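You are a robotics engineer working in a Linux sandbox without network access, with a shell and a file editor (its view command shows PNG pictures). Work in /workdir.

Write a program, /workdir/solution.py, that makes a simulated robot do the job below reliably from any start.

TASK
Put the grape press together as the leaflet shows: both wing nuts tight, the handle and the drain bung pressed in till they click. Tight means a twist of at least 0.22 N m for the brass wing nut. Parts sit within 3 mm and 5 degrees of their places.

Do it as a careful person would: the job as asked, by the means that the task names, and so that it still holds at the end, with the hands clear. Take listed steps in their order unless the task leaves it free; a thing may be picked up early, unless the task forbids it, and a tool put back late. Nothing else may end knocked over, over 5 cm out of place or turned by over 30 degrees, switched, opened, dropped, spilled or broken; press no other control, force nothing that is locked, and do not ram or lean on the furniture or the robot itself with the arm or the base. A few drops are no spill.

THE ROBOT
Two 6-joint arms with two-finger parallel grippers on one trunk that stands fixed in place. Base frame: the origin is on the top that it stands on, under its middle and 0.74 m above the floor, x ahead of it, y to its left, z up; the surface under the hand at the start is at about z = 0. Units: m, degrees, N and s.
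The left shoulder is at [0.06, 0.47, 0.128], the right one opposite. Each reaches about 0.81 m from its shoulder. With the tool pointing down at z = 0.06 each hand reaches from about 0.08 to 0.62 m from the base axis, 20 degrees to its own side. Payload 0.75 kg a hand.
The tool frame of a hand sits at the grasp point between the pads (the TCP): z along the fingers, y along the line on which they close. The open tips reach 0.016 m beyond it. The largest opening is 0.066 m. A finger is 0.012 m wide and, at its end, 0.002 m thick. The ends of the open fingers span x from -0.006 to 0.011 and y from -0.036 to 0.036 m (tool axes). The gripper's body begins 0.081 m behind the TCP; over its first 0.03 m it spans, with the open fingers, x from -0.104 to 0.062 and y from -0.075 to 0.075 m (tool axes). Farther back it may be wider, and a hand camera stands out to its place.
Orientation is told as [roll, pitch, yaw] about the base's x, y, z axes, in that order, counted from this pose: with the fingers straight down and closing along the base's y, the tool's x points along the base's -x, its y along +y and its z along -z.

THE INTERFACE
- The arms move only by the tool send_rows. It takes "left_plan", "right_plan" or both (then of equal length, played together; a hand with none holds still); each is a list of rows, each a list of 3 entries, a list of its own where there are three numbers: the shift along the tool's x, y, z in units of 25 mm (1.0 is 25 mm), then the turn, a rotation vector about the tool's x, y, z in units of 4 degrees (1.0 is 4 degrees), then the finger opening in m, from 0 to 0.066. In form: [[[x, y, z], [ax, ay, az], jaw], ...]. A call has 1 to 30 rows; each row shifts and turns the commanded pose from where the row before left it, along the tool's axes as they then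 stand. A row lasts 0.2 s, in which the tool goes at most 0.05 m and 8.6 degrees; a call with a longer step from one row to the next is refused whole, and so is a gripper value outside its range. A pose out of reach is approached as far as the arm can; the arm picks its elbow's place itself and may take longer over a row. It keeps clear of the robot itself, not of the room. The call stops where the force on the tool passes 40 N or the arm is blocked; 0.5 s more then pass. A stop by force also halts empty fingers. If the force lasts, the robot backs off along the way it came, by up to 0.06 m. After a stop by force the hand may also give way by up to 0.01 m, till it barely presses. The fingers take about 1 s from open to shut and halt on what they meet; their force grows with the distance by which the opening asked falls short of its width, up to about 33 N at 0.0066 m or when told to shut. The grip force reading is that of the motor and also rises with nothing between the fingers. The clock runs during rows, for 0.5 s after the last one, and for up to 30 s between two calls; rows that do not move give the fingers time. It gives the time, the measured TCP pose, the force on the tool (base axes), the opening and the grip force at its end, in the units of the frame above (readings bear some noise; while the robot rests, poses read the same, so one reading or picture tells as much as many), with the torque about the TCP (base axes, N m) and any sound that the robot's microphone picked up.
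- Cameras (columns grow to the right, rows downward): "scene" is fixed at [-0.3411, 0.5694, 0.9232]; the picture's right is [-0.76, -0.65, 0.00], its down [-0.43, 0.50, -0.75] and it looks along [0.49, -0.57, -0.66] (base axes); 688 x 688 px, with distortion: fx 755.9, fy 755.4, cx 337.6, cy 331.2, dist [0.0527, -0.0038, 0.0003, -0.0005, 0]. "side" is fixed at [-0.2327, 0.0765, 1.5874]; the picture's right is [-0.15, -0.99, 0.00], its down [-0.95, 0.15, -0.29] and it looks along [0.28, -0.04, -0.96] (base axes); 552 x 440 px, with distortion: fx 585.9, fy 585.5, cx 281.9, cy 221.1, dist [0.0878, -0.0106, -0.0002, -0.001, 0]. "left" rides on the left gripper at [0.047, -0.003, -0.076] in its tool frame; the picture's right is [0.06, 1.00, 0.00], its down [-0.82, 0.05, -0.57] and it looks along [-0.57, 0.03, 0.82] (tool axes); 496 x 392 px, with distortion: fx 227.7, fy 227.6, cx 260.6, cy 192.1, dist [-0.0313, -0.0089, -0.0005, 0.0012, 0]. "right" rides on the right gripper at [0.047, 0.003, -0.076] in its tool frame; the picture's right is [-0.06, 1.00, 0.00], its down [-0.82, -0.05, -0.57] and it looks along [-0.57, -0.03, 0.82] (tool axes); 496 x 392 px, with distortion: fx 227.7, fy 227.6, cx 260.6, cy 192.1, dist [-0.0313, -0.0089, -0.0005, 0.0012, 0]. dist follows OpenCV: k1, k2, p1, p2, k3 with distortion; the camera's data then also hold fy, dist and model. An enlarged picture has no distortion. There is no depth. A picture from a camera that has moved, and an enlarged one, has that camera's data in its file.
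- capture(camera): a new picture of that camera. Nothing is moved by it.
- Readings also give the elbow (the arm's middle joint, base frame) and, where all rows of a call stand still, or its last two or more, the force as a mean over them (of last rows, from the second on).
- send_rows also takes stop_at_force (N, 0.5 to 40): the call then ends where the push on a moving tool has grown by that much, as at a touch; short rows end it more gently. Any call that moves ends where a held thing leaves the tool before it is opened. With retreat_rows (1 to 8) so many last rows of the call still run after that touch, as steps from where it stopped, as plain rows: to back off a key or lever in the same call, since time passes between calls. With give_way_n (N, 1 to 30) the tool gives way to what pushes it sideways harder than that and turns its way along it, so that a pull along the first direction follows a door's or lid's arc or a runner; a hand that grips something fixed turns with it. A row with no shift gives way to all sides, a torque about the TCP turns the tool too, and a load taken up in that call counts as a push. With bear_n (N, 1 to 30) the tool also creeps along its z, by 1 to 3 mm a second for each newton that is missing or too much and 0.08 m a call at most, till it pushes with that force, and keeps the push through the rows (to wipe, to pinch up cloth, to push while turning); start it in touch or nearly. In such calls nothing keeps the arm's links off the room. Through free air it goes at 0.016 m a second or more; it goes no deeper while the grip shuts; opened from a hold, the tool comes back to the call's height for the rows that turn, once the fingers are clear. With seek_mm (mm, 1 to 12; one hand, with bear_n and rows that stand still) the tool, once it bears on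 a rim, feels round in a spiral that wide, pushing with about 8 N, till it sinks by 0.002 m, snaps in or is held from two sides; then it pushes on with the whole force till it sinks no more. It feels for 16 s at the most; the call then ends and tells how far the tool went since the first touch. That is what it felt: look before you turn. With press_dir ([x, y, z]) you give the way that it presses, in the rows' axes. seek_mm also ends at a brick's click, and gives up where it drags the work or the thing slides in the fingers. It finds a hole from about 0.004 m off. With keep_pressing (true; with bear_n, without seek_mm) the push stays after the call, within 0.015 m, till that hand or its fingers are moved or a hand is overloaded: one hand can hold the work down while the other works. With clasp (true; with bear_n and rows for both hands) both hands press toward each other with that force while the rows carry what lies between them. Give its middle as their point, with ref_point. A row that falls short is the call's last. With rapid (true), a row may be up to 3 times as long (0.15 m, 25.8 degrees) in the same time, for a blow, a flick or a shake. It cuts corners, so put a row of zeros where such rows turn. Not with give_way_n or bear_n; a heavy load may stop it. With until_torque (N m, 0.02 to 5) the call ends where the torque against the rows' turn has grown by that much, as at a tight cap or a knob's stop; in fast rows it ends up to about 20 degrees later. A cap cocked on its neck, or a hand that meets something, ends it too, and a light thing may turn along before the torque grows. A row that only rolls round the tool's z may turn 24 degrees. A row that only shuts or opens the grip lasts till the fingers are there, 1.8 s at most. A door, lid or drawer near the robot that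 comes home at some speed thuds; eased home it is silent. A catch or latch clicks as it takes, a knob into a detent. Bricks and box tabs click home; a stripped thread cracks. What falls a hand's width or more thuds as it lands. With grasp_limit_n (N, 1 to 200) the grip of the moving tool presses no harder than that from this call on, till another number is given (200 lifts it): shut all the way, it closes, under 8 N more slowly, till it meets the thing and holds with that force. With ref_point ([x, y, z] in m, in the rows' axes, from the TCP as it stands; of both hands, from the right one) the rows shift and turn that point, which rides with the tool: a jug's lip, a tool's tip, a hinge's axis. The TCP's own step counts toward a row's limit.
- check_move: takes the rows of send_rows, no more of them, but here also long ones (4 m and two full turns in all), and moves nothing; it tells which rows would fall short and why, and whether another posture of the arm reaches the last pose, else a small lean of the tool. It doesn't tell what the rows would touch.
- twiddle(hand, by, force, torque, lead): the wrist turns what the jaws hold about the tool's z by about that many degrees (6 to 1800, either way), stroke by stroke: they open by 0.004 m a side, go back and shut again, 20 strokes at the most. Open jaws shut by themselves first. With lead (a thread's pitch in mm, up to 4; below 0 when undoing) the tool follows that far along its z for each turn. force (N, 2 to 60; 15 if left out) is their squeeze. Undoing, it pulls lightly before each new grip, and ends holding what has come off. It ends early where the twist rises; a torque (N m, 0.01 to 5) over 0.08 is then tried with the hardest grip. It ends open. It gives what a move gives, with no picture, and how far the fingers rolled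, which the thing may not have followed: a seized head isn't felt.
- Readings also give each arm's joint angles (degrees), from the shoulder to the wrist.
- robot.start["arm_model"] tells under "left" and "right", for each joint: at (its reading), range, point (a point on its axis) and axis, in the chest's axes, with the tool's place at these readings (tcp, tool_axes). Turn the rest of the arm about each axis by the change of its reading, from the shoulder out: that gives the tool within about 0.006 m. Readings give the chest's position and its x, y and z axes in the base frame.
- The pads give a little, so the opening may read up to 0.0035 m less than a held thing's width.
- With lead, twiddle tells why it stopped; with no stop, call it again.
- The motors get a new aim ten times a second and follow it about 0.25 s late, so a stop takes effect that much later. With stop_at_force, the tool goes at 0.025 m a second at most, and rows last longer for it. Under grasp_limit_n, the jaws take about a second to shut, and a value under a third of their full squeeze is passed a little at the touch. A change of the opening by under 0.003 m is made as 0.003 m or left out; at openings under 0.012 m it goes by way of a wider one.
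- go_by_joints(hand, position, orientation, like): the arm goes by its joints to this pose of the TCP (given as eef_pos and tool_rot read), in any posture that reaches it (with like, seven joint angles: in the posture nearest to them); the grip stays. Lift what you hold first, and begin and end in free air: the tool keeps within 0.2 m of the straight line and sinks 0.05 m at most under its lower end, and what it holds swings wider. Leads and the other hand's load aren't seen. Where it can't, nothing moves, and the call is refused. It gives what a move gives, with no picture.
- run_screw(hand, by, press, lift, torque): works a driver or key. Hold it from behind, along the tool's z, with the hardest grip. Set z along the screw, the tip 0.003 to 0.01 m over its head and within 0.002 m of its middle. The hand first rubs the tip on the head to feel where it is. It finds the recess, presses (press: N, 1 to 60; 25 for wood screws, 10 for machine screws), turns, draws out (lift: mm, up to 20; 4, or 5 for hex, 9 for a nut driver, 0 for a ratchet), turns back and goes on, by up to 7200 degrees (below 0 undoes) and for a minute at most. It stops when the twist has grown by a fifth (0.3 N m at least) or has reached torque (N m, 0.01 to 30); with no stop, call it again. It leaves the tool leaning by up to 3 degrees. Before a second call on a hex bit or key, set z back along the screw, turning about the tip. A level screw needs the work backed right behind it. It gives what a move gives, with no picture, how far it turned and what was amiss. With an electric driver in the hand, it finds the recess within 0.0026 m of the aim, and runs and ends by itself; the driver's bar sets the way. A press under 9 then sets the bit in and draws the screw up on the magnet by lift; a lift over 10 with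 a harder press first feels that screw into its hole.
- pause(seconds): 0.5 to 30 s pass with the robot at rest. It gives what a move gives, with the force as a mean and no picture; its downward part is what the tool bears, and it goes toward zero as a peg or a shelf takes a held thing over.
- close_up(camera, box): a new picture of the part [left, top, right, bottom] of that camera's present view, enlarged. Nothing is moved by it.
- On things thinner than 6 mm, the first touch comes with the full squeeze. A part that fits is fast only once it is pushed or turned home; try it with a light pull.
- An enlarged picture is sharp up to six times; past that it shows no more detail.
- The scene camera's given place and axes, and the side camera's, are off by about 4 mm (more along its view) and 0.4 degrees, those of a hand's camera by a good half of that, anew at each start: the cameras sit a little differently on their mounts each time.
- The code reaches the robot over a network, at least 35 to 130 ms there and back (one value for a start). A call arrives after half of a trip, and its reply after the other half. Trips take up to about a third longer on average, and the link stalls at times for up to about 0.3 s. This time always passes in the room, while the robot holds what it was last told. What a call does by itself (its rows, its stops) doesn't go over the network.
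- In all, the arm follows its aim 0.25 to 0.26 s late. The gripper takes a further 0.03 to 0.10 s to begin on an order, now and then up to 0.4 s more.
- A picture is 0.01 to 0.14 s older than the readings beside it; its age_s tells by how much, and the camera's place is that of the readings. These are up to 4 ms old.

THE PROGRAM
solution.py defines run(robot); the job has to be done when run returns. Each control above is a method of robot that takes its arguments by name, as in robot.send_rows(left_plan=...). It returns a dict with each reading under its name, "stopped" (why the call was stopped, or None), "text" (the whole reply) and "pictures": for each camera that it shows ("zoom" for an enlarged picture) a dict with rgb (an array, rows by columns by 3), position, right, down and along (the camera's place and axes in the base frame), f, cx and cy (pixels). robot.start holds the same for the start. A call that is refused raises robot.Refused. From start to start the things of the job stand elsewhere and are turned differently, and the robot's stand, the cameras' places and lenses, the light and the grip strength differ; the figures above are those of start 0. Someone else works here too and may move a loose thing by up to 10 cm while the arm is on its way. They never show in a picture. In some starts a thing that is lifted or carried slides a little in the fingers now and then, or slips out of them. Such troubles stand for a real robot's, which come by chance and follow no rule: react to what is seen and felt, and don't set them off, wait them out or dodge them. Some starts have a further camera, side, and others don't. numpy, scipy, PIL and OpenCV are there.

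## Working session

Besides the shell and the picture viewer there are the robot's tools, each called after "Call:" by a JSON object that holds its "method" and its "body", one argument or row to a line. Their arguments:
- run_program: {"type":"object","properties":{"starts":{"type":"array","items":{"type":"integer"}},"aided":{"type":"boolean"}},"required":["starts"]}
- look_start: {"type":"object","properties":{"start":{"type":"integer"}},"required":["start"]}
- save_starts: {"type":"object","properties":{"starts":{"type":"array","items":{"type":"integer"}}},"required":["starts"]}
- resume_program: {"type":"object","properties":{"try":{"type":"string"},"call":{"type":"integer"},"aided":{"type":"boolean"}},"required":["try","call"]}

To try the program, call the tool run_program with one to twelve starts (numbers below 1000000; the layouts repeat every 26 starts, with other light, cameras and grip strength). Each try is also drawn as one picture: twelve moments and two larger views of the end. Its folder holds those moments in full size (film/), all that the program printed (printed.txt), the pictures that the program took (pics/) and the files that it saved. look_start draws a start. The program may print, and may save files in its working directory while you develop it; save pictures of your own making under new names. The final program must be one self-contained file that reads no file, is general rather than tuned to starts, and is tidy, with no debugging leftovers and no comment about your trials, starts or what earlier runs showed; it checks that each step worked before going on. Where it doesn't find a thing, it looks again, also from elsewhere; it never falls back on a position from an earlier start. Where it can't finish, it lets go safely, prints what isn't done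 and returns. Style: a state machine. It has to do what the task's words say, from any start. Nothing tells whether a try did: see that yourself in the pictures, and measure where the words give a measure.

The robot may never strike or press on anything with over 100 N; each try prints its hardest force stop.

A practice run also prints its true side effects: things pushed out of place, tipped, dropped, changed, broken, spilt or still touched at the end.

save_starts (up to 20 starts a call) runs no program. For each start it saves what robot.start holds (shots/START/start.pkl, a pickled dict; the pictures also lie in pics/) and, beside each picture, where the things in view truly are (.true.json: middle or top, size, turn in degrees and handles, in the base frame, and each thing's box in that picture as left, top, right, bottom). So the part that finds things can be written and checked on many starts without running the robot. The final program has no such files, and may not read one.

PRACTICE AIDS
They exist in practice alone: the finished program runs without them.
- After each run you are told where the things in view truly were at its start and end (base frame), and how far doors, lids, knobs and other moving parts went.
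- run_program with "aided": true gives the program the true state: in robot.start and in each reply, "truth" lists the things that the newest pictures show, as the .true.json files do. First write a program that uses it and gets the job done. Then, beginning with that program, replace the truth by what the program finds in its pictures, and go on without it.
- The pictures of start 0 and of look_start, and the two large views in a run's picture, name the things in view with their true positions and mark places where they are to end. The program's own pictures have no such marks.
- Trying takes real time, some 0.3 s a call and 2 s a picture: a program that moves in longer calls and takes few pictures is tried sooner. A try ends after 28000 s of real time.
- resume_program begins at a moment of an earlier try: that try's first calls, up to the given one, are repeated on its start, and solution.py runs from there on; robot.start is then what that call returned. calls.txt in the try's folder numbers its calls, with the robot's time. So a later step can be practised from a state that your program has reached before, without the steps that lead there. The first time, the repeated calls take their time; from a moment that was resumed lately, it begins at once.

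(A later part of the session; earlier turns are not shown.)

```bash
cd /workdir && cat src/a_geom.py src/b_mesh.py src/c_parts.py src/d_vision.py
```

```text
"""Assembles the grape press with both arms.

The program is a state machine.  Every part is found by fitting a small mesh
model to the pictures.  The hand cameras' views of the bolted base calibrate
each arm, and a friction model of the joints lets it stop where it is wanted.
"""
import itertools
import math

import cv2
import numpy as np
from scipy.ndimage import distance_transform_edt
from scipy.spatial import ConvexHull
from scipy.spatial.transform import Rotation

MM = 1e-3
DEG = math.pi / 180
UP = np.array([0.0, 0.0, 1.0])
HANDS = ("left", "right")


# ---------------------------------------------------------------- poses

def rot_x(a):
    c, s = math.cos(a), math.sin(a)
    return np.array([[1, 0, 0], [0, c, -s], [0, s, c]])


def rot_y(a):
    c, s = math.cos(a), math.sin(a)
    return np.array([[c, 0, s], [0, 1, 0], [-s, 0, c]])


def rot_z(a):
    c, s = math.cos(a), math.sin(a)
    return np.array([[c, -s, 0], [s, c, 0], [0, 0, 1]])


def turn(w):
    """Rotation matrix of a rotation vector."""
    x, y, z = w
    a = math.sqrt(x * x + y * y + z * z)
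    K = np.array([[0, -z, y], [z, 0, -x], [-y, x, 0]])
    if a < 1e-9:
        return np.eye(3) + K
    return np.eye(3) + math.sin(a) / a * K + (1 - math.cos(a)) / (a * a) * K @ K


def turn_vector(R):
    return Rotation.from_matrix(R).as_rotvec()


def pose(p=(0, 0, 0), R=None):
    T = np.eye(4)
    T[:3, 3] = p
    if R is not None:
        T[:3, :3] = R
    return T


def flat_pose(x, y, yaw=0.0, z=0.0):
    return pose((x, y, z), rot_z(yaw))


def inverse(T):
    return pose(-T[:3, :3].T @ T[:3, 3], T[:3, :3].T)


def place(T, points):
    return np.asarray(points, float) @ T[:3, :3].T + T[:3, 3]


def nudged(T, v):
    """T shifted by v[:3] and turned about its own origin by v[3:], in the outer axes."""
    return pose(T[:3, 3] + v[:3], turn(v[3:6]) @ T[:3, :3])


def offset(A, B):
    """The nudge that takes pose A to pose B."""
    return np.r_[B[:3, 3] - A[:3, 3], turn_vector(B[:3, :3] @ A[:3, :3].T)]


def shifted(T, d):
    return pose(T[:3, 3] + d, T[:3, :3])


def raised(T, dz):
    return shifted(T, UP * dz)


def yaw_of(T):
    return math.atan2(T[1, 0], T[0, 0])


def tilt_of(T):
    return math.acos(min(1.0, max(-1.0, T[2, 2])))


def wrap(a, period=2 * math.pi):
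    return (a + period / 2) % period - period / 2


def norm(v):
    return float(np.linalg.norm(v))


def unit(v):
    return np.asarray(v, float) / max(norm(v), 1e-12)


# ---------------------------------------------------------------- meshes

RED, OAK, BLACK, TIN, BRASS, STEEL = range(6)


class Mesh:
    """Triangles with their materials, and the edges that may show in a picture.

    An edge holds its two corners and the normals of the faces beside it.  The
    rim of a hole is an edge on a face, with the dark side to its left.
    """

    def __init__(self, corners, faces, material, edges=None, normals=None, rim=None, edge_material=None):
        self.corners = np.asarray(corners, float)
        self.faces = np.asarray(faces, int).reshape(-1, 3)
        self.material = np.broadcast_to(material, len(self.faces))
        if edges is None:
            edges, normals = self._find_edges()
            rim = np.zeros(len(edges), bool)
            edge_material = np.full(len(edges), material)
        self.edges, self.normals, self.rim, self.edge_material = edges, normals, rim, edge_material

    def _find_edges(self):
        a, b, c = (self.corners[self.faces[:, k]] for k in range(3))
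        n = np.cross(b - a, c - a)
        n /= np.maximum(np.linalg.norm(n, axis=1, keepdims=True), 1e-18)
        left = {(f[k], f[(k + 1) % 3]): i for i, f in enumerate(self.faces.tolist()) for k in range(3)}
        found = [(u, v, i, left[v, u]) for (u, v), i in left.items()
                 if u < v and (v, u) in left and n[i] @ n[left[v, u]] < 0.99999]
        found = np.array(found)
        return found[:, :2], n[found[:, 2:]]

    def moved(self, p=(0, 0, 0), R=np.eye(3)):
        return Mesh(self.corners @ R.T + p, self.faces, self.material, self.edges,
                    self.normals @ R.T, self.rim, self.edge_material)


def joined(*meshes):
    first = np.cumsum([0] + [len(m.corners) for m in meshes])
    return Mesh(np.vstack([m.corners for m in meshes]),
                np.vstack([m.faces + k for m, k in zip(meshes, first)]),
                np.concatenate([m.material for m in meshes]),
                np.vstack([m.edges + k for m, k in zip(meshes, first)]),
                np.vstack([m.normals for m in meshes]),
                np.concatenate([m.rim for m in meshes]),
                np.concatenate([m.edge_material for m in meshes]))


def hull(points, material):
    points = np.asarray(points, float)
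    h = ConvexHull(points)
    faces = h.simplices.copy()
    a, b, c = (points[faces[:, k]] for k in range(3))
    inward = np.einsum("ij,ij->i", np.cross(b - a, c - a), h.equations[:, :3]) < 0
    faces[inward] = faces[inward][:, ::-1]
    return Mesh(points, faces, material)


def loft(rings, material, closed=False):
    """A skin over equally long rings of points, each running anticlockwise."""
    n, count = len(rings[0]), len(rings)
    faces = []
    for r in range(count if closed else count - 1):
        lo, hi = r * n, (r + 1) % count * n
        for k in range(n):
            j = (k + 1) % n
            faces += [(lo + k, lo + j, hi + j), (lo + k, hi + j, hi + k)]
    if not closed:
        top = (count - 1) * n
        for k in range(1, n - 1):
            faces += [(0, k + 1, k), (top, top + k, top + k + 1)]
    return Mesh(np.vstack(rings), faces, material)


def circle(r, z, n=24, phase=0.0):
    a = phase + np.arange(n) * 2 * math.pi / n
    return np.stack([r * np.cos(a), r * np.sin(a), np.full(n, z)], 1)


def oblong(x, y, z, bevel=0.0):
    """An x by y rectangle at height z, its corners cut by the bevel."""
    x, y = x / 2, y / 2
    if not bevel:
        return np.array([(x, -y, z), (x, y, z), (-x, y, z), (-x, -y, z)])
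    u, v = x - bevel, y - bevel
    return np.array([(x, -v, z), (x, v, z), (u, y, z), (-u, y, z), (-x, v, z), (-x, -v, z), (-u, -y, z), (u, -y, z)])


def lathe(profile, material, n=24, closed=False, phase=0.0):
    return loft([circle(r, z, n, phase) for r, z in profile], material, closed)


def block(x, y, z0, z1, material, bevel=0.0):
    if not bevel:
        return loft([oblong(x, y, z0), oblong(x, y, z1)], material)
    b, small = bevel, (x - 2 * bevel, y - 2 * bevel)
    return loft([oblong(*small, z0, b / 20), oblong(x, y, z0 + b, b), oblong(x, y, z1 - b, b),
                 oblong(*small, z1, b / 20)], material)


def hole(ring, material):
    """The rim of a hole in a face that looks along +z."""
    n = len(ring)
    edges = np.stack([np.arange(n), (np.arange(n) + 1) % n], 1)
    return Mesh(ring, [], material, edges, np.tile(UP, (n, 2, 1)), np.ones(n, bool), np.full(n, material))


def in_mm(*meshes):
    m = joined(*meshes)
    m.corners = m.corners * MM
    return m


# ---------------------------------------------------------------- the parts (sizes in mm)

POST_Y, SLOT_RADIUS, DECK_Z = 94.0, 58.0, 31.0
SLEEVE_Z, SHOULDER_Z, STUD_Z = 62.8, 160.0, 189.0
DRAIN_X, SPOUT_Z = -106.0, 22.5
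SLOT_ANGLES = [(15 + 30 * k) * DEG for k in range(12)]


def base_mesh():
    pieces = [lathe([(81.5, 0), (81.5, 21), (79.5, 21), (79.5, 8), (60, 8), (60, 0)], RED, 48, closed=True),
              lathe([(72.8, 5), (72.8, DECK_Z)], RED, 12),
              block(43, 32, 0, SPOUT_Z, RED).moved((-100.5, 0, 0)),
              hole(circle(5.1, SPOUT_Z, 16) + (DRAIN_X, 0, 0), RED)]
    slot = hole(oblong(12.1, 23.2, DECK_Z) + (SLOT_RADIUS, 0, 0), RED)
    pieces += [slot.moved(R=rot_z(a)) for a in SLOT_ANGLES]
    for side in (1, -1):
        post = joined(lathe([(9.7, 5), (9.7, SLEEVE_Z)], RED, 16), lathe([(6, 58), (6, SHOULDER_Z)], STEEL, 16),
                      lathe([(4, 155), (4, STUD_Z - 1), (3, STUD_Z)], STEEL, 16))
        pieces += [post.moved((0, side * POST_Y, 0)), block(37, 60.6, 0, 12, RED).moved((0, side * 100.3, 0))]
    return in_mm(*pieces)


BASE = base_mesh()


# ---------------------------------------------------------------- pictures

class Picture:
    """A picture with its lens and the pose of its camera."""

    def __init__(self, data, camera=None):
        self.rgb = np.ascontiguousarray(data["rgb"])
        self.size = np.array(self.rgb.shape[1::-1])
        self.f = np.array([data["f"], data.get("fy", data["f"])])
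        self.centre = np.array([data["cx"], data["cy"]])
        self.dist = np.array(data["dist"], float) if "dist" in data else None
        if camera is None:
            axes = np.stack([data["right"], data["down"], data["along"]], 1)
            camera = pose(data["position"], Rotation.from_matrix(axes).as_matrix())
        self.camera = camera
        self.arm = self.reading = self.width = None
        self.log = np.log(cv2.GaussianBlur(self.rgb.astype(np.float32), (0, 0), 0.7) + 12.0)
        self.log -= self._table_colour()
        self._grain, self._likeness = {}, {}

    def _table_colour(self):
        """The bench top's colour, which stands for the light and the camera's cast."""
        log = self.log[::4, ::4].reshape(-1, 3)
        log = log[log[:, 1] > math.log(70)]
        chroma = log[:, :2] - log[:, 1:]
        cast, level = np.array([0.125, 0.175]), math.log(110)
        for radius in (0.09, 0.06, 0.04):
            near = np.abs(chroma - cast).max(1) < radius
            if near.sum() > 300:
                cast, level = np.median(chroma[near], 0), np.median(log[near, 1])
        return np.float32([level + cast[0], level, level - cast[1]])

    def grain(self, blur):
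        """Per pixel the direction of the edges near it, as a doubled angle weighted by their strength."""
        if blur not in self._grain:
            grey = self.log.mean(2, keepdims=True)
            mixed = np.concatenate([grey, 2 * (self.log - grey)], 2)
            gx, gy = (cv2.Sobel(mixed, cv2.CV_32F, *d, scale=0.25) for d in ((1, 0), (0, 1)))
            xx, yy, xy = (gx * gx).sum(2), (gy * gy).sum(2), (gx * gy).sum(2)
            field = np.stack([xx - yy, 2 * xy], 2) / (xx + yy + 0.12 ** 2)[..., None]
            self._grain[blur] = cv2.GaussianBlur(field, (0, 0), blur) * np.float32(max(1.0, 0.6 * blur))
        return self._grain[blur]

    def likeness(self, material):
        if material not in self._likeness:
            self._likeness[material] = np.float32(likeness(self.log, material))
        return self._likeness[material]

    def pixels(self, points):
        """Where points, given in the camera's axes, show."""
        xy = points[..., :2] / np.maximum(points[..., 2:], 1e-3)
        if self.dist is not None:
            k1, k2, p1, p2 = self.dist[:4]
            x, y = xy[..., 0], xy[..., 1]
            r2 = np.minimum(x * x + y * y, 2.5)
            s = 1 + k1 * r2 + k2 * r2 * r2
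            xy = np.stack([x * s + 2 * p1 * x * y + p2 * (r2 + 2 * x * x),
                           y * s + p1 * (r2 + 2 * y * y) + 2 * p2 * x * y], -1)
        return xy * self.f + self.centre

    def project(self, points):
        return self.pixels(place(inverse(self.camera), points))

    def inside(self, uv, border=0.0):
        return np.all((uv >= border) & (uv <= self.size - 1 - border), axis=-1)


def triangles_in_view(placed):
    """The faces of (mesh, pose in the camera) pairs that look at the camera."""
    found = [np.zeros((0, 3, 3))]
    for mesh, T in placed:
        tri = place(T, mesh.corners)[mesh.faces]
        facing = np.einsum("ij,ij->i", np.cross(tri[:, 1] - tri[:, 0], tri[:, 2] - tri[:, 0]), tri[:, 0]) < 0
        found.append(tri[facing & (tri[:, :, 2].max(1) > 0.005)])
    return np.concatenate(found)


def hidden(points, tri, gap=0.5 * MM):
    """Which points lie behind one of the triangles; all in the camera's axes."""
    out = np.zeros(len(points), bool)
    if not len(points) or not len(tri):
        return out
    uv = (points[:, :2] / points[:, 2:]).astype(np.float32)
    flat = (tri[:, :, :2] / np.maximum(tri[:, :, 2:], 1e-5)).astype(np.float32)
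    lo, hi = flat.min(1), flat.max(1)
    near = np.all((lo <= uv.max(0)) & (hi >= uv.min(0)), axis=1)
    tri, lo, hi = tri[near], lo[near], hi[near]
    i, j = np.nonzero((uv[:, :1] >= lo[:, 0]) & (uv[:, :1] <= hi[:, 0]) & (uv[:, 1:] >= lo[:, 1]) & (uv[:, 1:] <= hi[:, 1]))
    sides = np.cross(tri, np.roll(tri, -1, axis=1))
    w = np.einsum("ijk,ik->ij", sides[j], points[i])
    volume = np.einsum("ij,ij->i", sides[:, 0], tri[:, 2])
    within = np.all(w <= 0, axis=1)
    i, reach = i[within], volume[j[within]] / np.minimum(w[within].sum(1), -1e-30)
    out[i[(1 - reach) * np.linalg.norm(points[i], axis=1) > gap]] = True
    return out


class Outline:
    """Sample points on the edges of one mesh that a picture shows."""

    def __init__(self, picture, mesh, T, tri, spacing=4.0, limit=700):
        corners = place(T, mesh.corners)
        a, b = corners[mesh.edges[:, 0]], corners[mesh.edges[:, 1]]
        n = mesh.normals @ T[:3, :3].T
        facing = -np.einsum("ijk,ik->ij", n, a) / np.linalg.norm(a, axis=1, keepdims=True)
        front = facing > 0
        border = front[:, 0] != front[:, 1]
        crease = front.all(1) & (np.einsum("ij,ij->i", n[:, 0], n[:, 1]) < 0.8) & (facing.min(1) > 0.1)
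        use = np.flatnonzero((border | crease | (mesh.rim & (facing[:, 0] > 0.15)))
                             & (np.minimum(a[:, 2], b[:, 2]) > 0.01))
        length = np.minimum(np.linalg.norm(picture.pixels(a[use]) - picture.pixels(b[use]), axis=1), 1500)
        ends = np.cumsum(length)
        total = ends[-1] if len(use) else 0.0
        spacing = max(spacing, total / (3 * limit))
        at = np.arange(spacing / 2, total, spacing)
        k = np.searchsorted(ends, at)
        edge, share = use[k], 1 - (ends[k] - at) / length[k]
        points = a[edge] + share[:, None] * (b[edge] - a[edge])
        uv = picture.pixels(points)
        along = picture.pixels(points + 1e-3 * (b[edge] - a[edge])) - uv
        along /= np.maximum(np.linalg.norm(along, axis=1, keepdims=True), 1e-12)
        keep = np.flatnonzero(picture.inside(uv, 3))
        keep = keep[~hidden(points[keep], tri)]
        if len(keep) > limit:
            keep = keep[np.linspace(0, len(keep) - 1, limit).astype(int)]
        self.edge, self.share = edge[keep], share[keep]
        self.points = place(inverse(T), points[keep])
        self.rim, self.border = mesh.rim[self.edge], border[self.edge]
        self.material = mesh.edge_material[self.edge]
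        own_side = np.where(front[self.edge, 0] & ~self.rim, 1.0, -1.0)
        self.normal = np.stack([-along[keep, 1], along[keep, 0]], 1) * own_side[:, None]

    def __len__(self):
        return len(self.points)


def soft(x):
    return 0.5 + 0.5 * np.tanh(x)


def likeness(log, material):
    """From 0 to 1, how well colours, taken relative to the bench top's, suit a material."""
    a, b, v = log[..., 0] - log[..., 1], log[..., 1] - log[..., 2], log[..., 1]
    if material == RED:
        return soft((a - 0.22) / 0.1) * soft((0.5 * a - b - 0.02) / 0.08)
    if material == OAK:
        return soft((a + b - 0.17) / 0.07) * soft((b - 0.3 * a) / 0.06) * soft((a - 0.3 * b) / 0.05)
    if material == BRASS:
        return soft((b - 1.7 * a - 0.1) / 0.1) * soft((b - 0.22) / 0.1)
    if material == BLACK:
        return soft((-0.4 - v) / 0.2) * soft((0.03 - a - b) / 0.08)
    if material == TIN:
        return soft((-0.04 - a - b) / 0.04) * soft((v + 0.75) / 0.2)
    return np.full(a.shape, 0.6, np.float32)


def suits(log, materials):
    """likeness for rows of colours, each row with a material of its own."""
    out = np.empty(log.shape[:-1], np.float32)
    for material in np.unique(materials):
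        rows = materials == material
        out[rows] = likeness(log[rows], material)
    return out


def edge_profiles(picture, outline, uv, reach):
    """How much each place within reach along each sample's normal looks like its edge."""
    step = 0.5 if reach <= 8 else 1.0
    pad = int(2 / step)
    s = np.arange(-reach - 2, reach + 2.01, step, dtype=np.float32)
    n = outline.normal.astype(np.float32)
    line = uv.astype(np.float32)[:, None] + s[None, :, None] * n[:, None]
    along = np.stack([n[:, 1], -n[:, 0]], 1)[:, None]
    colour = sum(cv2.remap(picture.log, line + k * along, None, cv2.INTER_LINEAR, borderMode=cv2.BORDER_REPLICATE)
                 for k in (-1.2, 0.0, 1.2)) / 3
    half = pad // 2
    change = colour[:, pad + half:-half] - colour[:, half:-pad - half]
    grey = change.mean(2)
    strength = np.sqrt(grey ** 2 + 4 * ((change - grey[..., None]) ** 2).sum(2))
    strength = np.where(outline.rim[:, None], np.maximum(-grey, 0), strength)
    return s[pad:-pad], strength, 0.1 + 0.9 * suits(colour[:, :-2 * pad], outline.material)


def edge_candidates(picture, outline, uv, reach, count=4):
    """The few best edge places of each sample, as offsets along its normal with weights."""
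    s, strength, like = edge_profiles(picture, outline, uv, reach)
    lo, mid, hi = strength[:, :-2], strength[:, 1:-1], strength[:, 2:]
    weight = np.where((mid >= lo) & (mid > hi), mid ** 2 / (mid ** 2 + 0.1 ** 2) * like[:, 1:-1], 0)
    fine = s[1:-1] + (s[1] - s[0]) * 0.5 * (lo - hi) / np.minimum(lo - 2 * mid + hi, -1e-9)
    best = np.argsort(-weight, axis=1)[:, :count]
    weight = np.take_along_axis(weight, best, 1)
    return np.where(weight > 0, np.take_along_axis(fine, best, 1), 0), weight


class View:
    """A picture, its camera's pose in some frame, and the things there that may be in the way."""

    def __init__(self, picture, camera, blockers=()):
        self.picture, self.to_camera = picture, inverse(camera)
        self.blockers = triangles_in_view([(mesh, self.to_camera @ T) for mesh, T in blockers])
        self._clear = None

    def sight(self, points):
        """For a grid of far points: their pixels, and weights that are zero where they do not show."""
        picture = self.picture
        if self._clear is None:
            uv = np.stack(np.meshgrid(*(np.arange(4, n, 8) for n in picture.size)), -1)
            rays = np.concatenate([(uv - picture.centre) / picture.f, np.ones(uv.shape[:2] + (1,))], 2) * 3
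            clear = np.float32(~hidden(rays.reshape(-1, 3), self.blockers)).reshape(uv.shape[:2])
            self._clear = cv2.erode(clear, np.ones((3, 3)))
        local = place(self.to_camera, points).astype(np.float32)
        uv, depth = picture.pixels(local).astype(np.float32), local[..., 2]
        height = (inverse(self.to_camera)[2, 3] - points[..., 2]).astype(np.float32)
        sharpness = np.minimum(picture.f[0] / np.maximum(depth, 0.05) / 600, 1.5) * height ** 2 / (local ** 2).sum(-1)
        return uv, cv2.remap(self._clear, uv / 8 - 0.5, None, cv2.INTER_NEAREST) * (depth > 0.05) * sharpness ** 2

    def outline(self, mesh, T, **options):
        T = self.to_camera @ T
        return Outline(self.picture, mesh, T, np.concatenate([self.blockers, triangles_in_view([(mesh, T)])]), **options)

    def pixels(self, T, points):
        return self.picture.pixels(place(self.to_camera @ T, points))

    def scale(self, point):
        """Pixels per metre at a point."""
        return self.picture.f[0] / max(0.03, place(self.to_camera, point)[2])


class Fit:
    """A fitted pose with its covariance, the share of the edge samples that were found, and their number."""

    def __init__(self, T, cov=None, share=0.0, count=0):
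        self.T, self.cov, self.share, self.count = T, cov, share, count


def spread(shift, angle):
    """The covariance of a nudge from standard deviations in mm and degrees."""
    return np.diag(np.r_[np.broadcast_to(shift, 3) * MM, np.broadcast_to(angle, 3) * DEG] ** 2 + 1e-12)


def about(cov, lever):
    """The covariance of a body's nudge, told for the point that lies `lever` from the one it was told for."""
    A = np.eye(6)
    A[:3, 3:] = np.cross(np.eye(3), lever).T
    return A @ cov @ A.T


def turned(cov, R):
    A = np.kron(np.eye(2), R)
    return A @ cov @ A.T


def fit_pose(mesh, prior, cov, views, start=None, widths=(3, 2, 1.2, 0.8, 0.6)):
    """Slides a mesh onto the edges in the views, from a start pose and with a prior."""
    stiffness = np.linalg.inv(cov)
    x = np.zeros(6) if start is None else offset(prior, start)
    result = Fit(nudged(prior, x), cov)
    for index, width in enumerate(widths):
        T = nudged(prior, x)
        if index % 2 == 0:
            outlines = [(view, view.outline(mesh, T, spacing=3.0)) for view in views]
        rows = []
        for view, outline in outlines:
            if len(outline):
                uv = view.pixels(T, outline.points)
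                moved = [view.pixels(nudged(T, 1e-5 * e), outline.points) - uv for e in np.eye(6)]
                rows.append(((np.stack(moved, 1) * outline.normal[:, None]).sum(2) / 1e-5,
                             *edge_candidates(view.picture, outline, uv, max(3, int(2.5 * width)))))
        if not rows:
            break
        J, places, weight = (np.concatenate(column) for column in zip(*rows))
        step, noise = np.zeros(6), 6 * width ** 2
        for _ in range(7):
            p = weight * np.exp(-0.5 * ((places - (J @ step)[:, None]) / width) ** 2)
            p /= p.sum(1, keepdims=True) + 0.1
            H = J.T @ (J * p.sum(1, keepdims=True)) / noise + stiffness
            step = np.linalg.solve(H, J.T @ (p * places).sum(1) / noise - stiffness @ x)
        x = offset(prior, nudged(T, step))
        found = (weight * np.exp(-0.5 * (places - (J @ step)[:, None]) ** 2)).max(1)
        result = Fit(nudged(prior, x), np.linalg.inv(H), float(found.mean()), len(found))
    return result


def pose_scores(mesh, T, nudges, views, blur):
    """How well the mesh's edges meet the pictures' at each small nudge of the pose T."""
    total, count = np.zeros(len(nudges)), 0
    turns = Rotation.from_rotvec(nudges[:, 3:]).as_matrix()
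    for view in views:
        outline = view.outline(mesh, T, spacing=3.0, limit=160)
        if not len(outline):
            continue
        picture, R = view.picture, view.to_camera[:3, :3]
        points = np.einsum("kij,nj->nki", R @ turns, outline.points @ T[:3, :3].T)
        uv = picture.pixels(points + place(view.to_camera, T[:3, 3] + nudges[:, :3])).astype(np.float32)
        n = outline.normal.astype(np.float32)
        doubled = np.stack([n[:, 0] ** 2 - n[:, 1] ** 2, 2 * n[:, 0] * n[:, 1]], 1)
        edge = (cv2.remap(picture.grain(blur), uv, None, cv2.INTER_LINEAR) * doubled[:, None]).sum(2)
        colour = cv2.remap(picture.log, uv - (1.5 + blur) * n[:, None], None, cv2.INTER_NEAREST)
        total += (np.minimum(edge, 0.8) * (0.25 + 0.75 * suits(colour, outline.material))).sum(0)
        count += len(outline)
    return total / max(count, 20)


def find_pose(mesh, prior, cov, views, tries=3, samples=1500):
    """Searches the prior's spread for the mesh, and fits it from the most promising poses."""
    values, axes = np.linalg.eigh(cov)
    draws = np.random.default_rng(0).uniform(-2.5, 2.5, (samples, 6))
    draws[0] = 0
    nudges = draws * np.sqrt(np.maximum(values, 0)) @ axes.T
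    reach = max(view.scale(prior[:3, 3]) for view in views) * math.sqrt(np.linalg.eigvalsh(cov[:3, :3])[-1])
    blur = 1.5 if reach < 8 else 3.0 if reach < 25 else 5.0
    scores = pose_scores(mesh, prior, nudges, views, blur) - 0.002 * (draws ** 2).sum(1)
    corners = place(pose(R=prior[:3, :3]), mesh.corners[::max(1, len(mesh.corners) // 12)])
    apart = 1.5 * blur / max(view.scale(prior[:3, 3]) for view in views)
    fits = []
    for _ in range(tries):
        best = nudges[np.argmax(scores)]
        fits.append(fit_pose(mesh, prior, cov, views, nudged(prior, best), (1.3 * blur, blur, 1.5, 1.0, 0.8, 0.6)))
        d = nudges - best
        scores[np.linalg.norm(d[:, None, :3] + np.cross(d[:, None, 3:], corners), axis=2).max(1) < apart] = -1
    stiffness = np.linalg.inv(cov)
    return max(fits, key=lambda f: f.share * min(1.0, f.count / 30)
               - 0.002 * offset(prior, f.T) @ stiffness @ offset(prior, f.T))
```

```bash
cd /workdir && cat src/e_arm.py src/f_space.py src/g_find.py src/h_cell.py
```

```text
# ---------------------------------------------------------------- the arms

UPPER_ARM, FOREARM, WRIST = np.array([0.05955, 0, 0.3]), 0.3, 0.1997
JOINT_MIN = np.array([-171, -100, 22, -171, -101, -171]) * DEG
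JOINT_MAX = np.array([171, 66, 170, 171, 122, 171]) * DEG
FINGERS_DOWN = np.diag([-1.0, 1.0, -1.0])
OPEN = 0.066
ROW_TIME = 0.2

LINK_MASSES = np.array([0.79, 0.32, 0.41, 0.115, 0.6])
SAG = np.array([0, 0.2, 0.1, 0.9, 0.8, 0]) * DEG           # per N m of the arm's own weight
GIVE = np.array([0.42, 0.42, 0.25, 1.5, 1.5, 2.0]) * DEG   # per N m of load
PLAY = np.array([0.22, 0.52, 0.25, 0.25, 0.28, 0.38]) * DEG
PLAY_GROWTH = np.array([0, 0.1, 0.08, 0, 0, 0]) * DEG      # per N m
CREEP = np.array([0.1, 0.14, 0.12, 0.2, 0.15, 0.22]) * DEG  # per second, at full play

FINGER_SECTIONS = [(16, -4, 8.5, 0, 2), (-46, -23, 28, 3.5, 22), (-53, -25, 30.5, 4, 23), (-60, -24, 27, 4.5, 23),
                   (-81, -14, 18, 5, 23)]
FINGERS = [in_mm(hull([(x, side * y, z) for z, x0, x1, y0, y1 in FINGER_SECTIONS
                       for x in (x0, x1) for y in (y0, y1)], BLACK)) for side in (1, -1)]


class Stopped(Exception):
    """A move was cut short."""


def angles_of(R):
    return Rotation.from_matrix(R @ FINGERS_DOWN).as_euler("xyz", degrees=True).tolist()


class Arm:
    """One arm: its kinematics, its calibration, and moves that make up for sag and friction.

    Joint vectors are true angles, that is readings plus the calibrated offsets.
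    """

    def __init__(self, robot, hand):
        self.robot, self.hand = robot, hand
        self.side = 1 if hand == "left" else -1
        self.shoulder = np.add(robot.start["chest position"], robot.start["arm_model"][hand]["point"][1])
        self.offsets, self.mount_error = np.zeros(6), np.zeros(6)
        self.bias, self.more_play = np.zeros(6), np.zeros(6)
        self.jaw, self.load, self.aim = OPEN, None, None
        self.read(robot.start)
        self.nominal_mount = inverse(self.forward(self.reading)) @ Picture(robot.start["pictures"][hand]).camera

    # kinematics

    def chain(self, q):
        """The tool's pose, and a point on and the direction of each joint's axis."""
        R1 = rot_z(q[0])
        elbow = self.shoulder + R1 @ rot_y(q[1]) @ UPPER_ARM
        R3 = R1 @ rot_y(q[1] + q[2])
        wrist = elbow + R3[:, 2] * FOREARM
        R4 = R3 @ rot_z(q[3])
        R6 = R4 @ rot_y(q[4]) @ rot_z(q[5])
        return (pose(wrist + R6[:, 2] * WRIST, R6), np.array([self.shoulder, self.shoulder, elbow, wrist, wrist, wrist]),
                np.array([UP, R1[:, 1], R1[:, 1], R3[:, 2], R4[:, 1], R6[:, 2]]))

    def forward(self, q):
        return self.chain(q)[0]

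    def jacobian(self, q, point=None):
        T, points, axes = self.chain(q)
        return np.vstack([np.cross(axes, (T[:3, 3] if point is None else point) - points).T, axes.T])

    def postures(self, T):
        """The joint vectors within the limits that put the tool at T."""
        d = T[:3, 3] - T[:3, 2] * WRIST - self.shoulder
        upper, kink = norm(UPPER_ARM), math.atan2(UPPER_ARM[0], UPPER_ARM[2])
        cosine = (d @ d - upper ** 2 - FOREARM ** 2) / (2 * upper * FOREARM)
        if abs(cosine) > 1:
            return []
        bend, waist = math.acos(cosine), math.atan2(d[1], d[0])
        lean = (math.atan2(math.hypot(d[0], d[1]), d[2]) - kink
                - math.atan2(FOREARM * math.sin(bend), upper + FOREARM * cosine))
        M = (rot_z(waist) @ rot_y(lean + bend + kink)).T @ T[:3, :3]
        roll, pitch, spin = math.atan2(M[1, 2], M[0, 2]), math.acos(min(1.0, M[2, 2])), math.atan2(M[2, 1], -M[2, 0])
        both = [np.array([waist, lean, bend + kink, *w])
                for w in ((roll, pitch, spin), (wrap(roll + math.pi), -pitch, wrap(spin + math.pi)))]
        return [q for q in both if self.allows(q)]

    def allows(self, q):
        return bool(np.all((q - self.offsets >= JOINT_MIN) & (q - self.offsets <= JOINT_MAX)))

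    def posture_near(self, T, q, within=40 * DEG):
        return next((p for p in self.postures(T) if np.abs(p - q).max() < within), None)

    def solve(self, T, q, weight=1e-3):
        """The joint vector near q that suits the pose T best."""
        start, scale = q, np.array([1, 1, 1, 0.1, 0.1, 0.1])
        for _ in range(4):
            J = self.jacobian(q) * scale[:, None]
            q = q + np.linalg.solve(J.T @ J + weight ** 2 * np.eye(6),
                                    J.T @ (offset(self.forward(q), T) * scale) + weight ** 2 * (start - q))
        return q

    def straight(self, q, T, step=0.01):
        """Joint vectors along the straight line from q to the pose T, or None where there are none."""
        start = self.forward(q)
        way = offset(start, T)
        count = max(1, math.ceil(max(norm(way[:3]) / step, norm(way[3:]) / (5 * DEG))))
        path = [q]
        for k in range(1, count + 1):
            path.append(self.posture_near(nudged(start, way * k / count), path[-1], 25 * DEG))
            if path[-1] is None:
                return None
        return path

    # readings

    def read(self, reply):
        angles = np.radians(reply[self.hand + "_joint angles"])[[0, 1, 3, 4, 5, 6]]
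        angles[[0, 3, 5]] *= -self.side
        R = Rotation.from_euler("xyz", reply[self.hand + "_tool_rot"], degrees=True).as_matrix() @ FINGERS_DOWN
        self.reading = self.solve(pose(reply[self.hand + "_eef_pos"], R), angles, 0.1)
        self.width = reply[self.hand + "_width"]
        self.force = np.array(reply[self.hand + "_force"])
        self.reply = reply

    @property
    def q(self):
        return self.reading + self.offsets

    @property
    def tool(self):
        return self.forward(self.q)

    @property
    def mount(self):
        return nudged(self.nominal_mount, self.mount_error)

    def camera(self, reading):
        return self.forward(reading + self.offsets) @ self.mount

    def photo(self, box=None):
        """A new picture of the hand camera, or an enlarged part of it."""
        if box is None:
            picture = Picture(self.robot.capture(camera=self.hand)["pictures"][self.hand])
        else:
            picture = Picture(self.robot.close_up(camera=self.hand, box=[int(v) for v in box])["pictures"]["zoom"])
        self.reading = self.solve(picture.camera @ inverse(self.nominal_mount), self.reading, 0.01)
        picture.arm, picture.reading, picture.width = self, self.reading, self.width
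        return picture

    def fingers(self, T, width):
        return [(mesh, T @ pose((0, side * width / 2, 0))) for mesh, side in zip(FINGERS, (1, -1))]

    # moves

    def command(self, q, drag):
        """The joint command that holds the arm at q; drag, from -1 to 1, is the friction to be overcome."""
        T, points, axes = self.chain(q)
        shoulder, elbow, wrist = points[0], points[2], points[3]
        centres = np.array([shoulder + 0.68 * (elbow - shoulder), elbow + 0.35 * (wrist - elbow),
                            elbow + 0.83 * (wrist - elbow), wrist + 0.045 * T[:3, 2], wrist + 0.11 * T[:3, 2]])
        levers = np.cross(axes, UP) * 9.81
        carried = np.triu(np.ones((6, 6)))[:, 1:] * LINK_MASSES
        own = np.einsum("jk,jki,ji->j", carried, centres[None] - points[:, None], levers)
        load = np.zeros(6)
        if self.load is not None:
            mass, centre = self.load
            load = mass * np.einsum("ji,ji->j", place(T, centre) - points, levers)
        play = PLAY + PLAY_GROWTH * np.abs(own + load) + self.more_play
        return q - self.offsets - SAG * own - GIVE * load + self.bias + drag * play

    def take_aim(self):
        """Sets the commanded pose outright, so that later rows start from a known one."""
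        self.aim = self.forward(self.command(self.q, 0))
        self.read(self.robot.go_by_joints(hand=self.hand, position=self.aim[:3, 3].tolist(),
                                          orientation=angles_of(self.aim[:3, :3])))

    def paced(self, path, speed):
        """The path cut into one joint vector per row, easing in and out."""
        path = np.array(path)
        poses = [self.forward(q) for q in path]
        cost = [max(norm(d[:3]) / 0.036, norm(d[3:]) / (7.4 * DEG), np.abs(b - a).max() / (10 * DEG)) / speed
                for a, b, d in zip(path, path[1:], map(offset, poses, poses[1:]))]
        at = np.r_[0, np.cumsum(cost)]
        count = math.ceil(at[-1] + 0.9) if at[-1] > 0.5 else 1
        steps = np.ones(count)
        steps[[0, -1]] = 0.5
        marks = np.r_[0, np.cumsum(steps)] / steps.sum() * at[-1]
        return np.stack([np.interp(marks, at, column) for column in path.T], 1)

    def rows_to(self, aims):
        rows, before = [], self.aim
        for aim in aims:
            way = offset(before, aim)
            count = max(1, math.ceil(max(norm(way[:3]) / 0.049, norm(way[3:]) / (8.5 * DEG))))
            marks = [nudged(before, way * k / count) for k in range(count + 1)]
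            for a, b in zip(marks, marks[1:]):
                step = inverse(a) @ b
                rows.append(([(step[:3, 3] / 0.025).tolist(), (turn_vector(step[:3, :3]) / (4 * DEG)).tolist(), self.jaw], b))
            before = aim
        return rows

    def send(self, aims, **options):
        rows = self.rows_to(aims)
        for first in range(0, len(rows), 30):
            part = rows[first:first + 30]
            self.read(self.robot.send_rows(**{self.hand + "_plan": [row for row, _ in part]}, **options))
            self.aim = part[-1][1]
            if self.reply["stopped"]:
                self.aim = self.forward(self.reading)
                raise Stopped(self.reply["stopped"])

    def follow(self, path, speed=1.0, learn=True, relax=True, **options):
        """Moves along the joint vectors of a path and comes to rest at its end."""
        marks = self.paced(path, speed)
        marks = np.vstack([marks[:1], marks, marks[-1:]])
        steps = np.vstack([np.zeros(6), np.diff(marks, axis=0), np.zeros(6)])
        drags = np.clip((steps[:-2] + 1.01 * steps[1:-1] + steps[2:]) / (3 * ROW_TIME * CREEP), -1, 1)
        aims = [self.forward(self.command(q, drag)) for q, drag in zip(marks[1:], drags)]
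        if relax:
            aims.append(self.forward(self.command(marks[-1], 0)))
        self.send(aims, **options)
        if learn:
            drag = drags[-1]
            miss = np.clip(marks[-1] - self.q, -0.6 * DEG, 0.6 * DEG) * (np.abs(drag) > 0.5)
            self.bias += 0.35 * miss
            self.more_play = np.clip(self.more_play + 0.35 * miss * np.sign(drag), -0.6 * PLAY, 1.5 * PLAY)

    def settle(self, T, point=(0, 0, 0), tolerance=0.5 * MM, tries=3):
        """Small moves until the point, given in the tool's axes, lies where the pose T puts it."""
        for attempt in range(tries + 1):
            miss = norm(place(self.tool, point) - place(T, point))
            if miss < tolerance or attempt == tries:
                return miss
            self.follow([self.q, self.solve(T, self.q)], 0.3)

    def set_jaw(self, width, **options):
        self.jaw = float(np.clip(width, 0, OPEN))
        self.send([self.aim], **options)

# ---------------------------------------------------------------- clearance and paths

class Solid:
    """A box, or a tube about its z axis, in some frame."""

    def __init__(self, T, half, bore=None):
        self.T, self.half, self.bore = T, np.asarray(half, float), bore
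        reach = np.abs(T[:3, :3]) @ self.half
        self.low, self.high = T[:3, 3] - reach, T[:3, 3] + reach

    def moved(self, T):
        return Solid(T @ self.T, self.half, self.bore)

    def distance(self, points):
        local = (points - self.T[:3, 3]) @ self.T[:3, :3]
        if self.bore is None:
            d = np.abs(local) - self.half
        else:
            r = np.hypot(local[:, 0], local[:, 1])
            d = np.stack([np.maximum(r - self.half[0], self.bore - r if self.bore else -1.0),
                          np.abs(local[:, 2]) - self.half[2]], 1)
        return np.linalg.norm(np.maximum(d, 0), axis=1) + np.minimum(d.max(1), 0)


def box(x, y, z0, z1, at=(0, 0)):
    """A box from sizes in mm."""
    return Solid(pose(np.r_[at, (z0 + z1) / 2] * MM), np.array([x, y, z1 - z0]) * MM / 2)


def tube(radius, z0, z1, bore=0.0, at=(0, 0)):
    """A cylinder or tube from sizes in mm."""
    return Solid(pose(np.r_[at, (z0 + z1) / 2] * MM), np.array([radius, radius, (z1 - z0) / 2]) * MM, bore * MM)


def gaps(balls, solids, far=0.03):
    """For each set of balls (x, y, z, radius), its least distance from the solids and the bench top."""
    balls = np.asarray(balls)
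    least = np.minimum((balls[..., 2] - balls[..., 3]).min(1), far)
    if not solids:
        return least
    low = balls[..., 2] - balls[..., 3] < max(s.high[2] for s in solids) + far
    owner, balls = np.nonzero(low)[0], balls[low]
    if not len(balls):
        return least
    centres, radii = balls[:, :3], balls[:, 3]
    lows, highs = centres - radii[:, None] - far, centres + radii[:, None] + far
    all_low, all_high = lows.min(0), highs.max(0)
    for solid in solids:
        if np.all(solid.low < all_high) and np.all(solid.high > all_low):
            near = np.flatnonzero(np.all((lows < solid.high) & (highs > solid.low), axis=1))
            if len(near):
                np.minimum.at(least, owner[near], solid.distance(centres[near]) - radii[near])
    return least


def finger_balls():
    sections = np.array(FINGER_SECTIONS, float)[::-1]
    balls = []
    for z in np.r_[np.arange(16, -25, -3.0), np.arange(-27, -82, -6.0)]:
        x0, x1, y0, y1 = (np.interp(z, sections[:, 0], sections[:, k]) for k in range(1, 5))
        xs = np.linspace(x0, x1, 2 + int((x1 - x0) / 11))
        balls += [(x, y, z, (16 - z) / 40) for x in xs for y in (y0, y1)]
        balls += [(x, (y0 + y1) / 2, z, (16 - z) / 40) for x in (x0, x1) if y1 - y0 > 10]
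    return np.array(balls) * MM


FINGER_BALLS = finger_balls()
BODY_BALLS = np.array([(x, y, -92, 14) for x in (-7, 10) for y in np.linspace(-65, 65, 9)]
                      + [(-82, y, z, 25) for y in (-6, 6) for z in (-112, -122)]
                      + [(-50, 0, -126, 18), (48, 0, -87, 16), (30, 0, -95, 14), (0, -25, -112, 20), (0, 25, -112, 20)]
                      + [(0, 0, z, 36) for z in (-128, -152, -176, -200)]) * MM


def hand_balls(width):
    finger = FINGER_BALLS + (0, width / 2, 0, 0)
    return np.vstack([finger, finger * (1, -1, 1, 1), BODY_BALLS])


def balls_at(T, balls):
    return np.column_stack([place(T, balls[:, :3]), balls[:, 3]])


def arm_balls(arm, q, balls):
    """The balls that ride with the tool, and those of the forearm."""
    T, points, _ = arm.chain(q)
    forearm = np.column_stack([np.linspace(points[2], points[3], 9)[:-1], np.full(8, 0.036)])
    return np.vstack([balls_at(T, balls), forearm])


def path_gaps(arm, path, balls, solids, far=0.03):
    return gaps([arm_balls(arm, q, balls) for q in path], solids, far)


def arched(arm, start, goal, height):
    """The joint line between two postures, with the wrist lifted by a height between its ends."""
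    reach = norm(arm.forward(start)[:3, 3] - arm.forward(goal)[:3, 3]) + 2 * height
    count = max(3, math.ceil(max(reach / 0.018, np.abs(goal - start).max() / (5 * DEG))))
    path = []
    for s in np.linspace(0, 1, count + 1):
        lift = height * min(1.0, 6 * s * (1 - s)) if height else 0.0
        eased = s if not height else s * s * (3 - 2 * s)
        q = start + eased * (goal - start)
        if lift:
            d = arm.chain(q)[1][3] - arm.shoulder + UP * lift
            length = min(norm(d), max(0.54, norm(d - UP * lift)))
            upper, kink = norm(UPPER_ARM), math.atan2(UPPER_ARM[0], UPPER_ARM[2])
            bend = math.acos((length ** 2 - upper ** 2 - FOREARM ** 2) / (2 * upper * FOREARM))
            lean = (math.acos(min(1.0, d[2] / length)) - kink
                    - math.atan2(FOREARM * math.sin(bend), upper + FOREARM * math.cos(bend)))
            pitch = q[4] + (q[1] + q[2] - lean - bend - kink) * math.cos(q[3])
            pitch = np.clip(pitch, JOINT_MIN[4] + arm.offsets[4], JOINT_MAX[4] + arm.offsets[4])
            q = np.array([q[0], lean, bend + kink, q[3], pitch, q[5]])
        path.append(q)
    return path


def free_path(arm, start, goal, balls, solids, margin=0.02):
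    """A joint path that keeps a margin from the solids, less near its ends; None if there is none."""
    for height in (0, 0.03, 0.06, 0.1, 0.15, 0.2):
        path = arched(arm, start, goal, height)
        found = path_gaps(arm, path, balls, solids, margin)
        tips = np.array([arm.forward(q)[:3, 3] for q in path])
        way = np.r_[0, np.cumsum(np.maximum(np.linalg.norm(np.diff(tips, axis=0), axis=1),
                                            0.1 * np.abs(np.diff(path, axis=0)).max(1)))]
        wanted = np.minimum.reduce([np.full(len(way), margin), found[0] - 0.002 + 0.15 * way,
                                    found[-1] - 0.002 + 0.15 * (way[-1] - way)])
        if np.all(found >= wanted):
            return path
    return None

# ---------------------------------------------------------------- finding things on the bench

CELL = 0.004
GRID = np.stack(np.meshgrid(np.arange(-0.1, 0.64, CELL), np.arange(-0.74, 0.74, CELL), indexing="ij"), -1)


def seen_from_above(mesh, rest):
    """A mesh at rest as small masks, one for each material and height: +1 on it, -0.7 around it."""
    tri = place(rest, mesh.corners)[mesh.faces]
    reach = math.ceil(np.hypot(tri[..., 0], tri[..., 1]).max() / CELL) + 4
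    x, y = (np.mgrid[-reach:reach + 1, -reach:reach + 1] + 0.01) * CELL
    top, material = np.full(x.shape, -1.0), np.zeros(x.shape, int)
    for corners, made_of in zip(tri, mesh.material):
        a, b, c = corners
        area = (b[0] - a[0]) * (c[1] - a[1]) - (b[1] - a[1]) * (c[0] - a[0])
        if area > 1e-9:
            w = [((u[0] - x) * (v[1] - y) - (u[1] - y) * (v[0] - x)) / area for u, v in ((b, c), (c, a), (a, b))]
            z = w[0] * a[2] + w[1] * b[2] + w[2] * c[2]
            hit = (np.minimum.reduce(w) >= 0) & (z > top)
            top[hit], material[hit] = z[hit], made_of
    away, nearest = distance_transform_edt(top < 0, return_indices=True)
    level, material = np.round(top / 0.012)[tuple(nearest)], material[tuple(nearest)]
    inside, around = (away == 0) & (material != STEEL), (away > 1.5) & (away < 3.2)
    weight = inside / inside.sum() - 0.7 * around / around.sum()
    groups = {(m, h) for m, h in zip(material[inside].tolist(), level[inside].tolist())}
    return [(m, h * 0.012, np.float32(weight * ((material == m) & (level == h)))) for m, h in sorted(groups)]


class Survey:
    """Colour maps of the bench, put together from several views, and the places on them that suit a mesh."""

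    def __init__(self, views):
        self.views, self.layers = views, {}

    def layer(self, material, z):
        if (material, z) not in self.layers:
            points = np.concatenate([GRID, np.full(GRID.shape[:2] + (1,), z)], 2)
            total, count = np.zeros(GRID.shape[:2], np.float32), 0.02
            for view in self.views:
                uv, weight = view.sight(points)
                total += weight * cv2.remap(view.picture.likeness(material), uv, None, cv2.INTER_LINEAR)
                count = count + weight
            self.layers[material, z] = np.float32(total / count)
        return self.layers[material, z]

    def places(self, mesh, rest, yaws, count):
        """The best few (score, pose) pairs for a mesh in a resting pose, turned by one of the yaws."""
        masks, scores = seen_from_above(mesh, rest), []
        size = len(masks[0][2])
        for yaw in yaws:
            M = cv2.getRotationMatrix2D(((size - 1) / 2,) * 2, yaw / DEG, 1)
            scores.append(sum(cv2.filter2D(self.layer(material, z), -1, cv2.warpAffine(mask, M, (size, size)),
                                           borderType=cv2.BORDER_CONSTANT) for material, z, mask in masks))
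        best, which, found = np.max(scores, 0), np.argmax(scores, 0), []
        for _ in range(count):
            cell = np.unravel_index(np.argmax(best), best.shape)
            found.append((float(best[cell]), flat_pose(*GRID[cell], yaws[which[cell]]) @ rest))
            best[np.linalg.norm(GRID - GRID[cell], axis=2) < 0.018] = -1
        return found


# ---------------------------------------------------------------- calibration

class Calibration:
    """Joint offsets and camera mounts of both arms and the base's pose, from sightings of the base."""

    ARM_SPREAD = np.r_[np.array([1.0, 0.7, 0.7, 2.5, 1.5, 2.5]) * DEG, [2 * MM] * 3, [0.25 * DEG] * 3]

    def __init__(self, arms, base):
        self.arms, self.first, self.base = arms, base, base
        self.stiffness = np.diag(np.r_[self.ARM_SPREAD, self.ARM_SPREAD, 8 * MM, 8 * MM, 0.5 * MM, 1.5 * DEG] ** -2.0)
        self.x, self.cov = np.zeros(28), np.linalg.inv(self.stiffness)
        self.sightings = []

    def slopes(self, arm, reading):
        """How the base's apparent misplacement changes with the unknowns."""
        q, J = reading + arm.offsets, np.zeros((6, 28))
        axes, first = arm.forward(q)[:3, :3], 12 * self.arms.index(arm)
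        J[:, first:first + 6] = arm.jacobian(q, self.base[:3, 3])
        J[:3, first + 6:first + 9] = J[3:, first + 9:first + 12] = axes
        J[:3, first + 9:first + 12] = np.cross(axes.T, self.base[:3, 3] - arm.camera(reading)[:3, 3]).T
        J[[0, 1, 2, 5], [24, 25, 26, 27]] = -1
        return J

    def doubt(self, arm, reading):
        J = self.slopes(arm, reading)
        return J @ self.cov @ J.T

    def add(self, arm, reading, fit):
        seen = inverse(arm.camera(reading)) @ fit.T
        self.sightings.append((arm, reading, seen, np.linalg.inv(fit.cov + spread((0.15, 0.15, 0.4), 0.1))))
        for round_ in range(5):
            H, g = self.stiffness.copy(), self.stiffness @ self.x
            for arm, reading, seen, weight in self.sightings:
                J, miss = self.slopes(arm, reading), offset(self.base, arm.camera(reading) @ seen)
                weight = weight / (1 + (miss @ weight @ miss / 12 if round_ > 1 else 0))
                H, g = H + J.T @ weight @ J, g + J.T @ weight @ miss
            self.cov = np.linalg.inv(H)
            self.x = self.x - self.cov @ g
            for arm, values in zip(self.arms, self.x[:24].reshape(2, 12)):
                arm.offsets, arm.mount_error = values[:6], values[6:]
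            self.base = nudged(self.first, np.r_[self.x[24:27], 0, 0, self.x[27]])


def viewpoints(arm, target, distances, slants=(0, 20, 40), aside=-13 * DEG):
    """Postures from which the hand camera has the target between the open fingers."""
    toward, found = rot_y(aside), []
    for slant in slants:
        for bearing in np.arange(0, 360, 45) if slant else (0,):
            for spin in np.arange(0, 360, 30):
                R = rot_z(bearing * DEG) @ rot_y(slant * DEG) @ rot_z(spin * DEG) @ FINGERS_DOWN
                for distance in distances:
                    T = pose(target - R[:, 2] * distance, R @ toward.T) @ pose(-arm.mount[:3, 3])
                    found += [q for q in arm.postures(T) if q[4] > 20 * DEG and abs(q[3]) < 80 * DEG and q[2] > 50 * DEG]
    return found


def travel_time(arm, a, b):
    d = offset(arm.forward(a), arm.forward(b))
    return max(norm(d[:3]) / 0.16, np.abs(a - b).max() / (37 * DEG))

# ---------------------------------------------------------------- the work cell

STAND = [tube(52, 0, 90), tube(36, 0, 700)]
UNSEEN = [box(2000, 2000, 0, 195), box(400, 2000, 0, 265, at=(690, 0))]
SURVEY_SPOTS = [(0.2, 0.64), (0.43, 0.56), (0.22, 0.36), (0.44, 0.3), (0.1, 0.16), (0.36, 0.06)]


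class Cell:
    """Both arms, their cameras, and what they have seen of the bench."""

    def __init__(self, robot):
        self.robot = robot
        self.arms = [Arm(robot, hand) for hand in HANDS]
        self.fixed_cameras = [name for name in robot.start["pictures"] if name not in HANDS]
        self.calibration, self.pictures = None, []

    def home(self, arm):
        return np.array([-8 * arm.side, -22, 88, 0, 105, -8 * arm.side]) * DEG

    def view(self, picture, blockers=()):
        arm = picture.arm
        if arm is None:
            return View(picture, picture.camera, blockers)
        tool = arm.forward(picture.reading + arm.offsets)
        return View(picture, tool @ arm.mount, arm.fingers(tool, picture.width) + list(blockers))

    def fixed_photo(self, name):
        return Picture(self.robot.capture(camera=name)["pictures"][name])

    def go_high(self, arm, q):
        path = free_path(arm, arm.q, q, hand_balls(OPEN), STAND + UNSEEN)
        if path is not None:
            arm.follow(path)
        return path is not None

    def high_viewpoints(self, arm, target, distances, **options):
        found = viewpoints(arm, target, distances, **options)
        clear = path_gaps(arm, found, hand_balls(OPEN), STAND + UNSEEN, 0.04)
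        return [q for q, gap in zip(found, clear) if gap > 0.03]

    def rise(self):
        for arm in self.arms:
            arm.aim = arm.forward(arm.command(arm.q, 0))
            for top in (0.29, 0.26, 0.23):
                path = arm.straight(arm.q, raised(arm.tool, max(0.005, top - arm.tool[2, 3])))
                if path is not None:
                    arm.follow(path, learn=False)
                    break
            arm.take_aim()

    def survey(self, arm, spots):
        for x, y in spots:
            target = np.array([x, y * arm.side, 0])

            def cost(q):
                ray = unit(target - arm.camera(q - arm.offsets)[:3, 3])
                return travel_time(arm, arm.q, q) + 6 * (1 + ray[2])
            for q in sorted(self.high_viewpoints(arm, target, (0.36, 0.42), aside=-22 * DEG), key=cost):
                if self.go_high(arm, q):
                    self.pictures.append(arm.photo())
                    break

    def find_base(self):
        views = [self.view(picture) for picture in self.pictures]
        fits = []
        for group in [views] + [[view] for view in views]:
            for score, T in Survey(group).places(BASE, np.eye(4), np.arange(-20, 21, 10) * DEG, 1):
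                if score > 0.35:
                    fits += [(find_pose(BASE, T, spread((10, 10, 6), (2, 2, 5)), [view]), view) for view in group[:1]]
        fit, view = max(fits, key=lambda pair: pair[0].share * min(1, pair[0].count / 250)
                        + 0.2 * (pair[1].picture.arm is None))
        self.calibration = Calibration(self.arms, flat_pose(*fit.T[:2, 3], yaw_of(fit.T)))
        return fit

    def sight_base(self, picture, blockers=(), least=0.42):
        """Fits the base in a hand camera's picture and, if it shows well, improves the calibration."""
        calibration = self.calibration
        doubt = calibration.doubt(picture.arm, picture.reading)
        wide = np.trace(doubt[:3, :3]) > (5 * MM) ** 2
        fit = find_pose(BASE, calibration.base, doubt + spread(1.5, 0.5), [self.view(picture, blockers)],
                        tries=4 if wide else 1, samples=5000 if wide else 300)
        good = fit.share > least and fit.count > 150
        if good:
            calibration.add(picture.arm, picture.reading, fit)
        return fit if good else None

    def calibrate(self, arm, wanted=7):
        calibration, seen = self.calibration, 0
        options = self.high_viewpoints(arm, calibration.base[:3, 3] + UP * 0.03, (0.3, 0.34))
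        noise = np.linalg.inv(spread((0.3, 0.3, 0.8), 0.25))

        def worth(q):
            gain = np.linalg.slogdet(np.eye(6) + noise @ calibration.doubt(arm, q - arm.offsets))[1]
            return (gain if seen else 0) - 0.35 * travel_time(arm, arm.q, q)
        while options and seen < wanted:
            q = options.pop(int(np.argmax([worth(q) for q in options])))
            if arm.allows(q) and self.go_high(arm, q):
                self.pictures.append(arm.photo())
                seen += self.sight_base(self.pictures[-1]) is not None
        return seen
```

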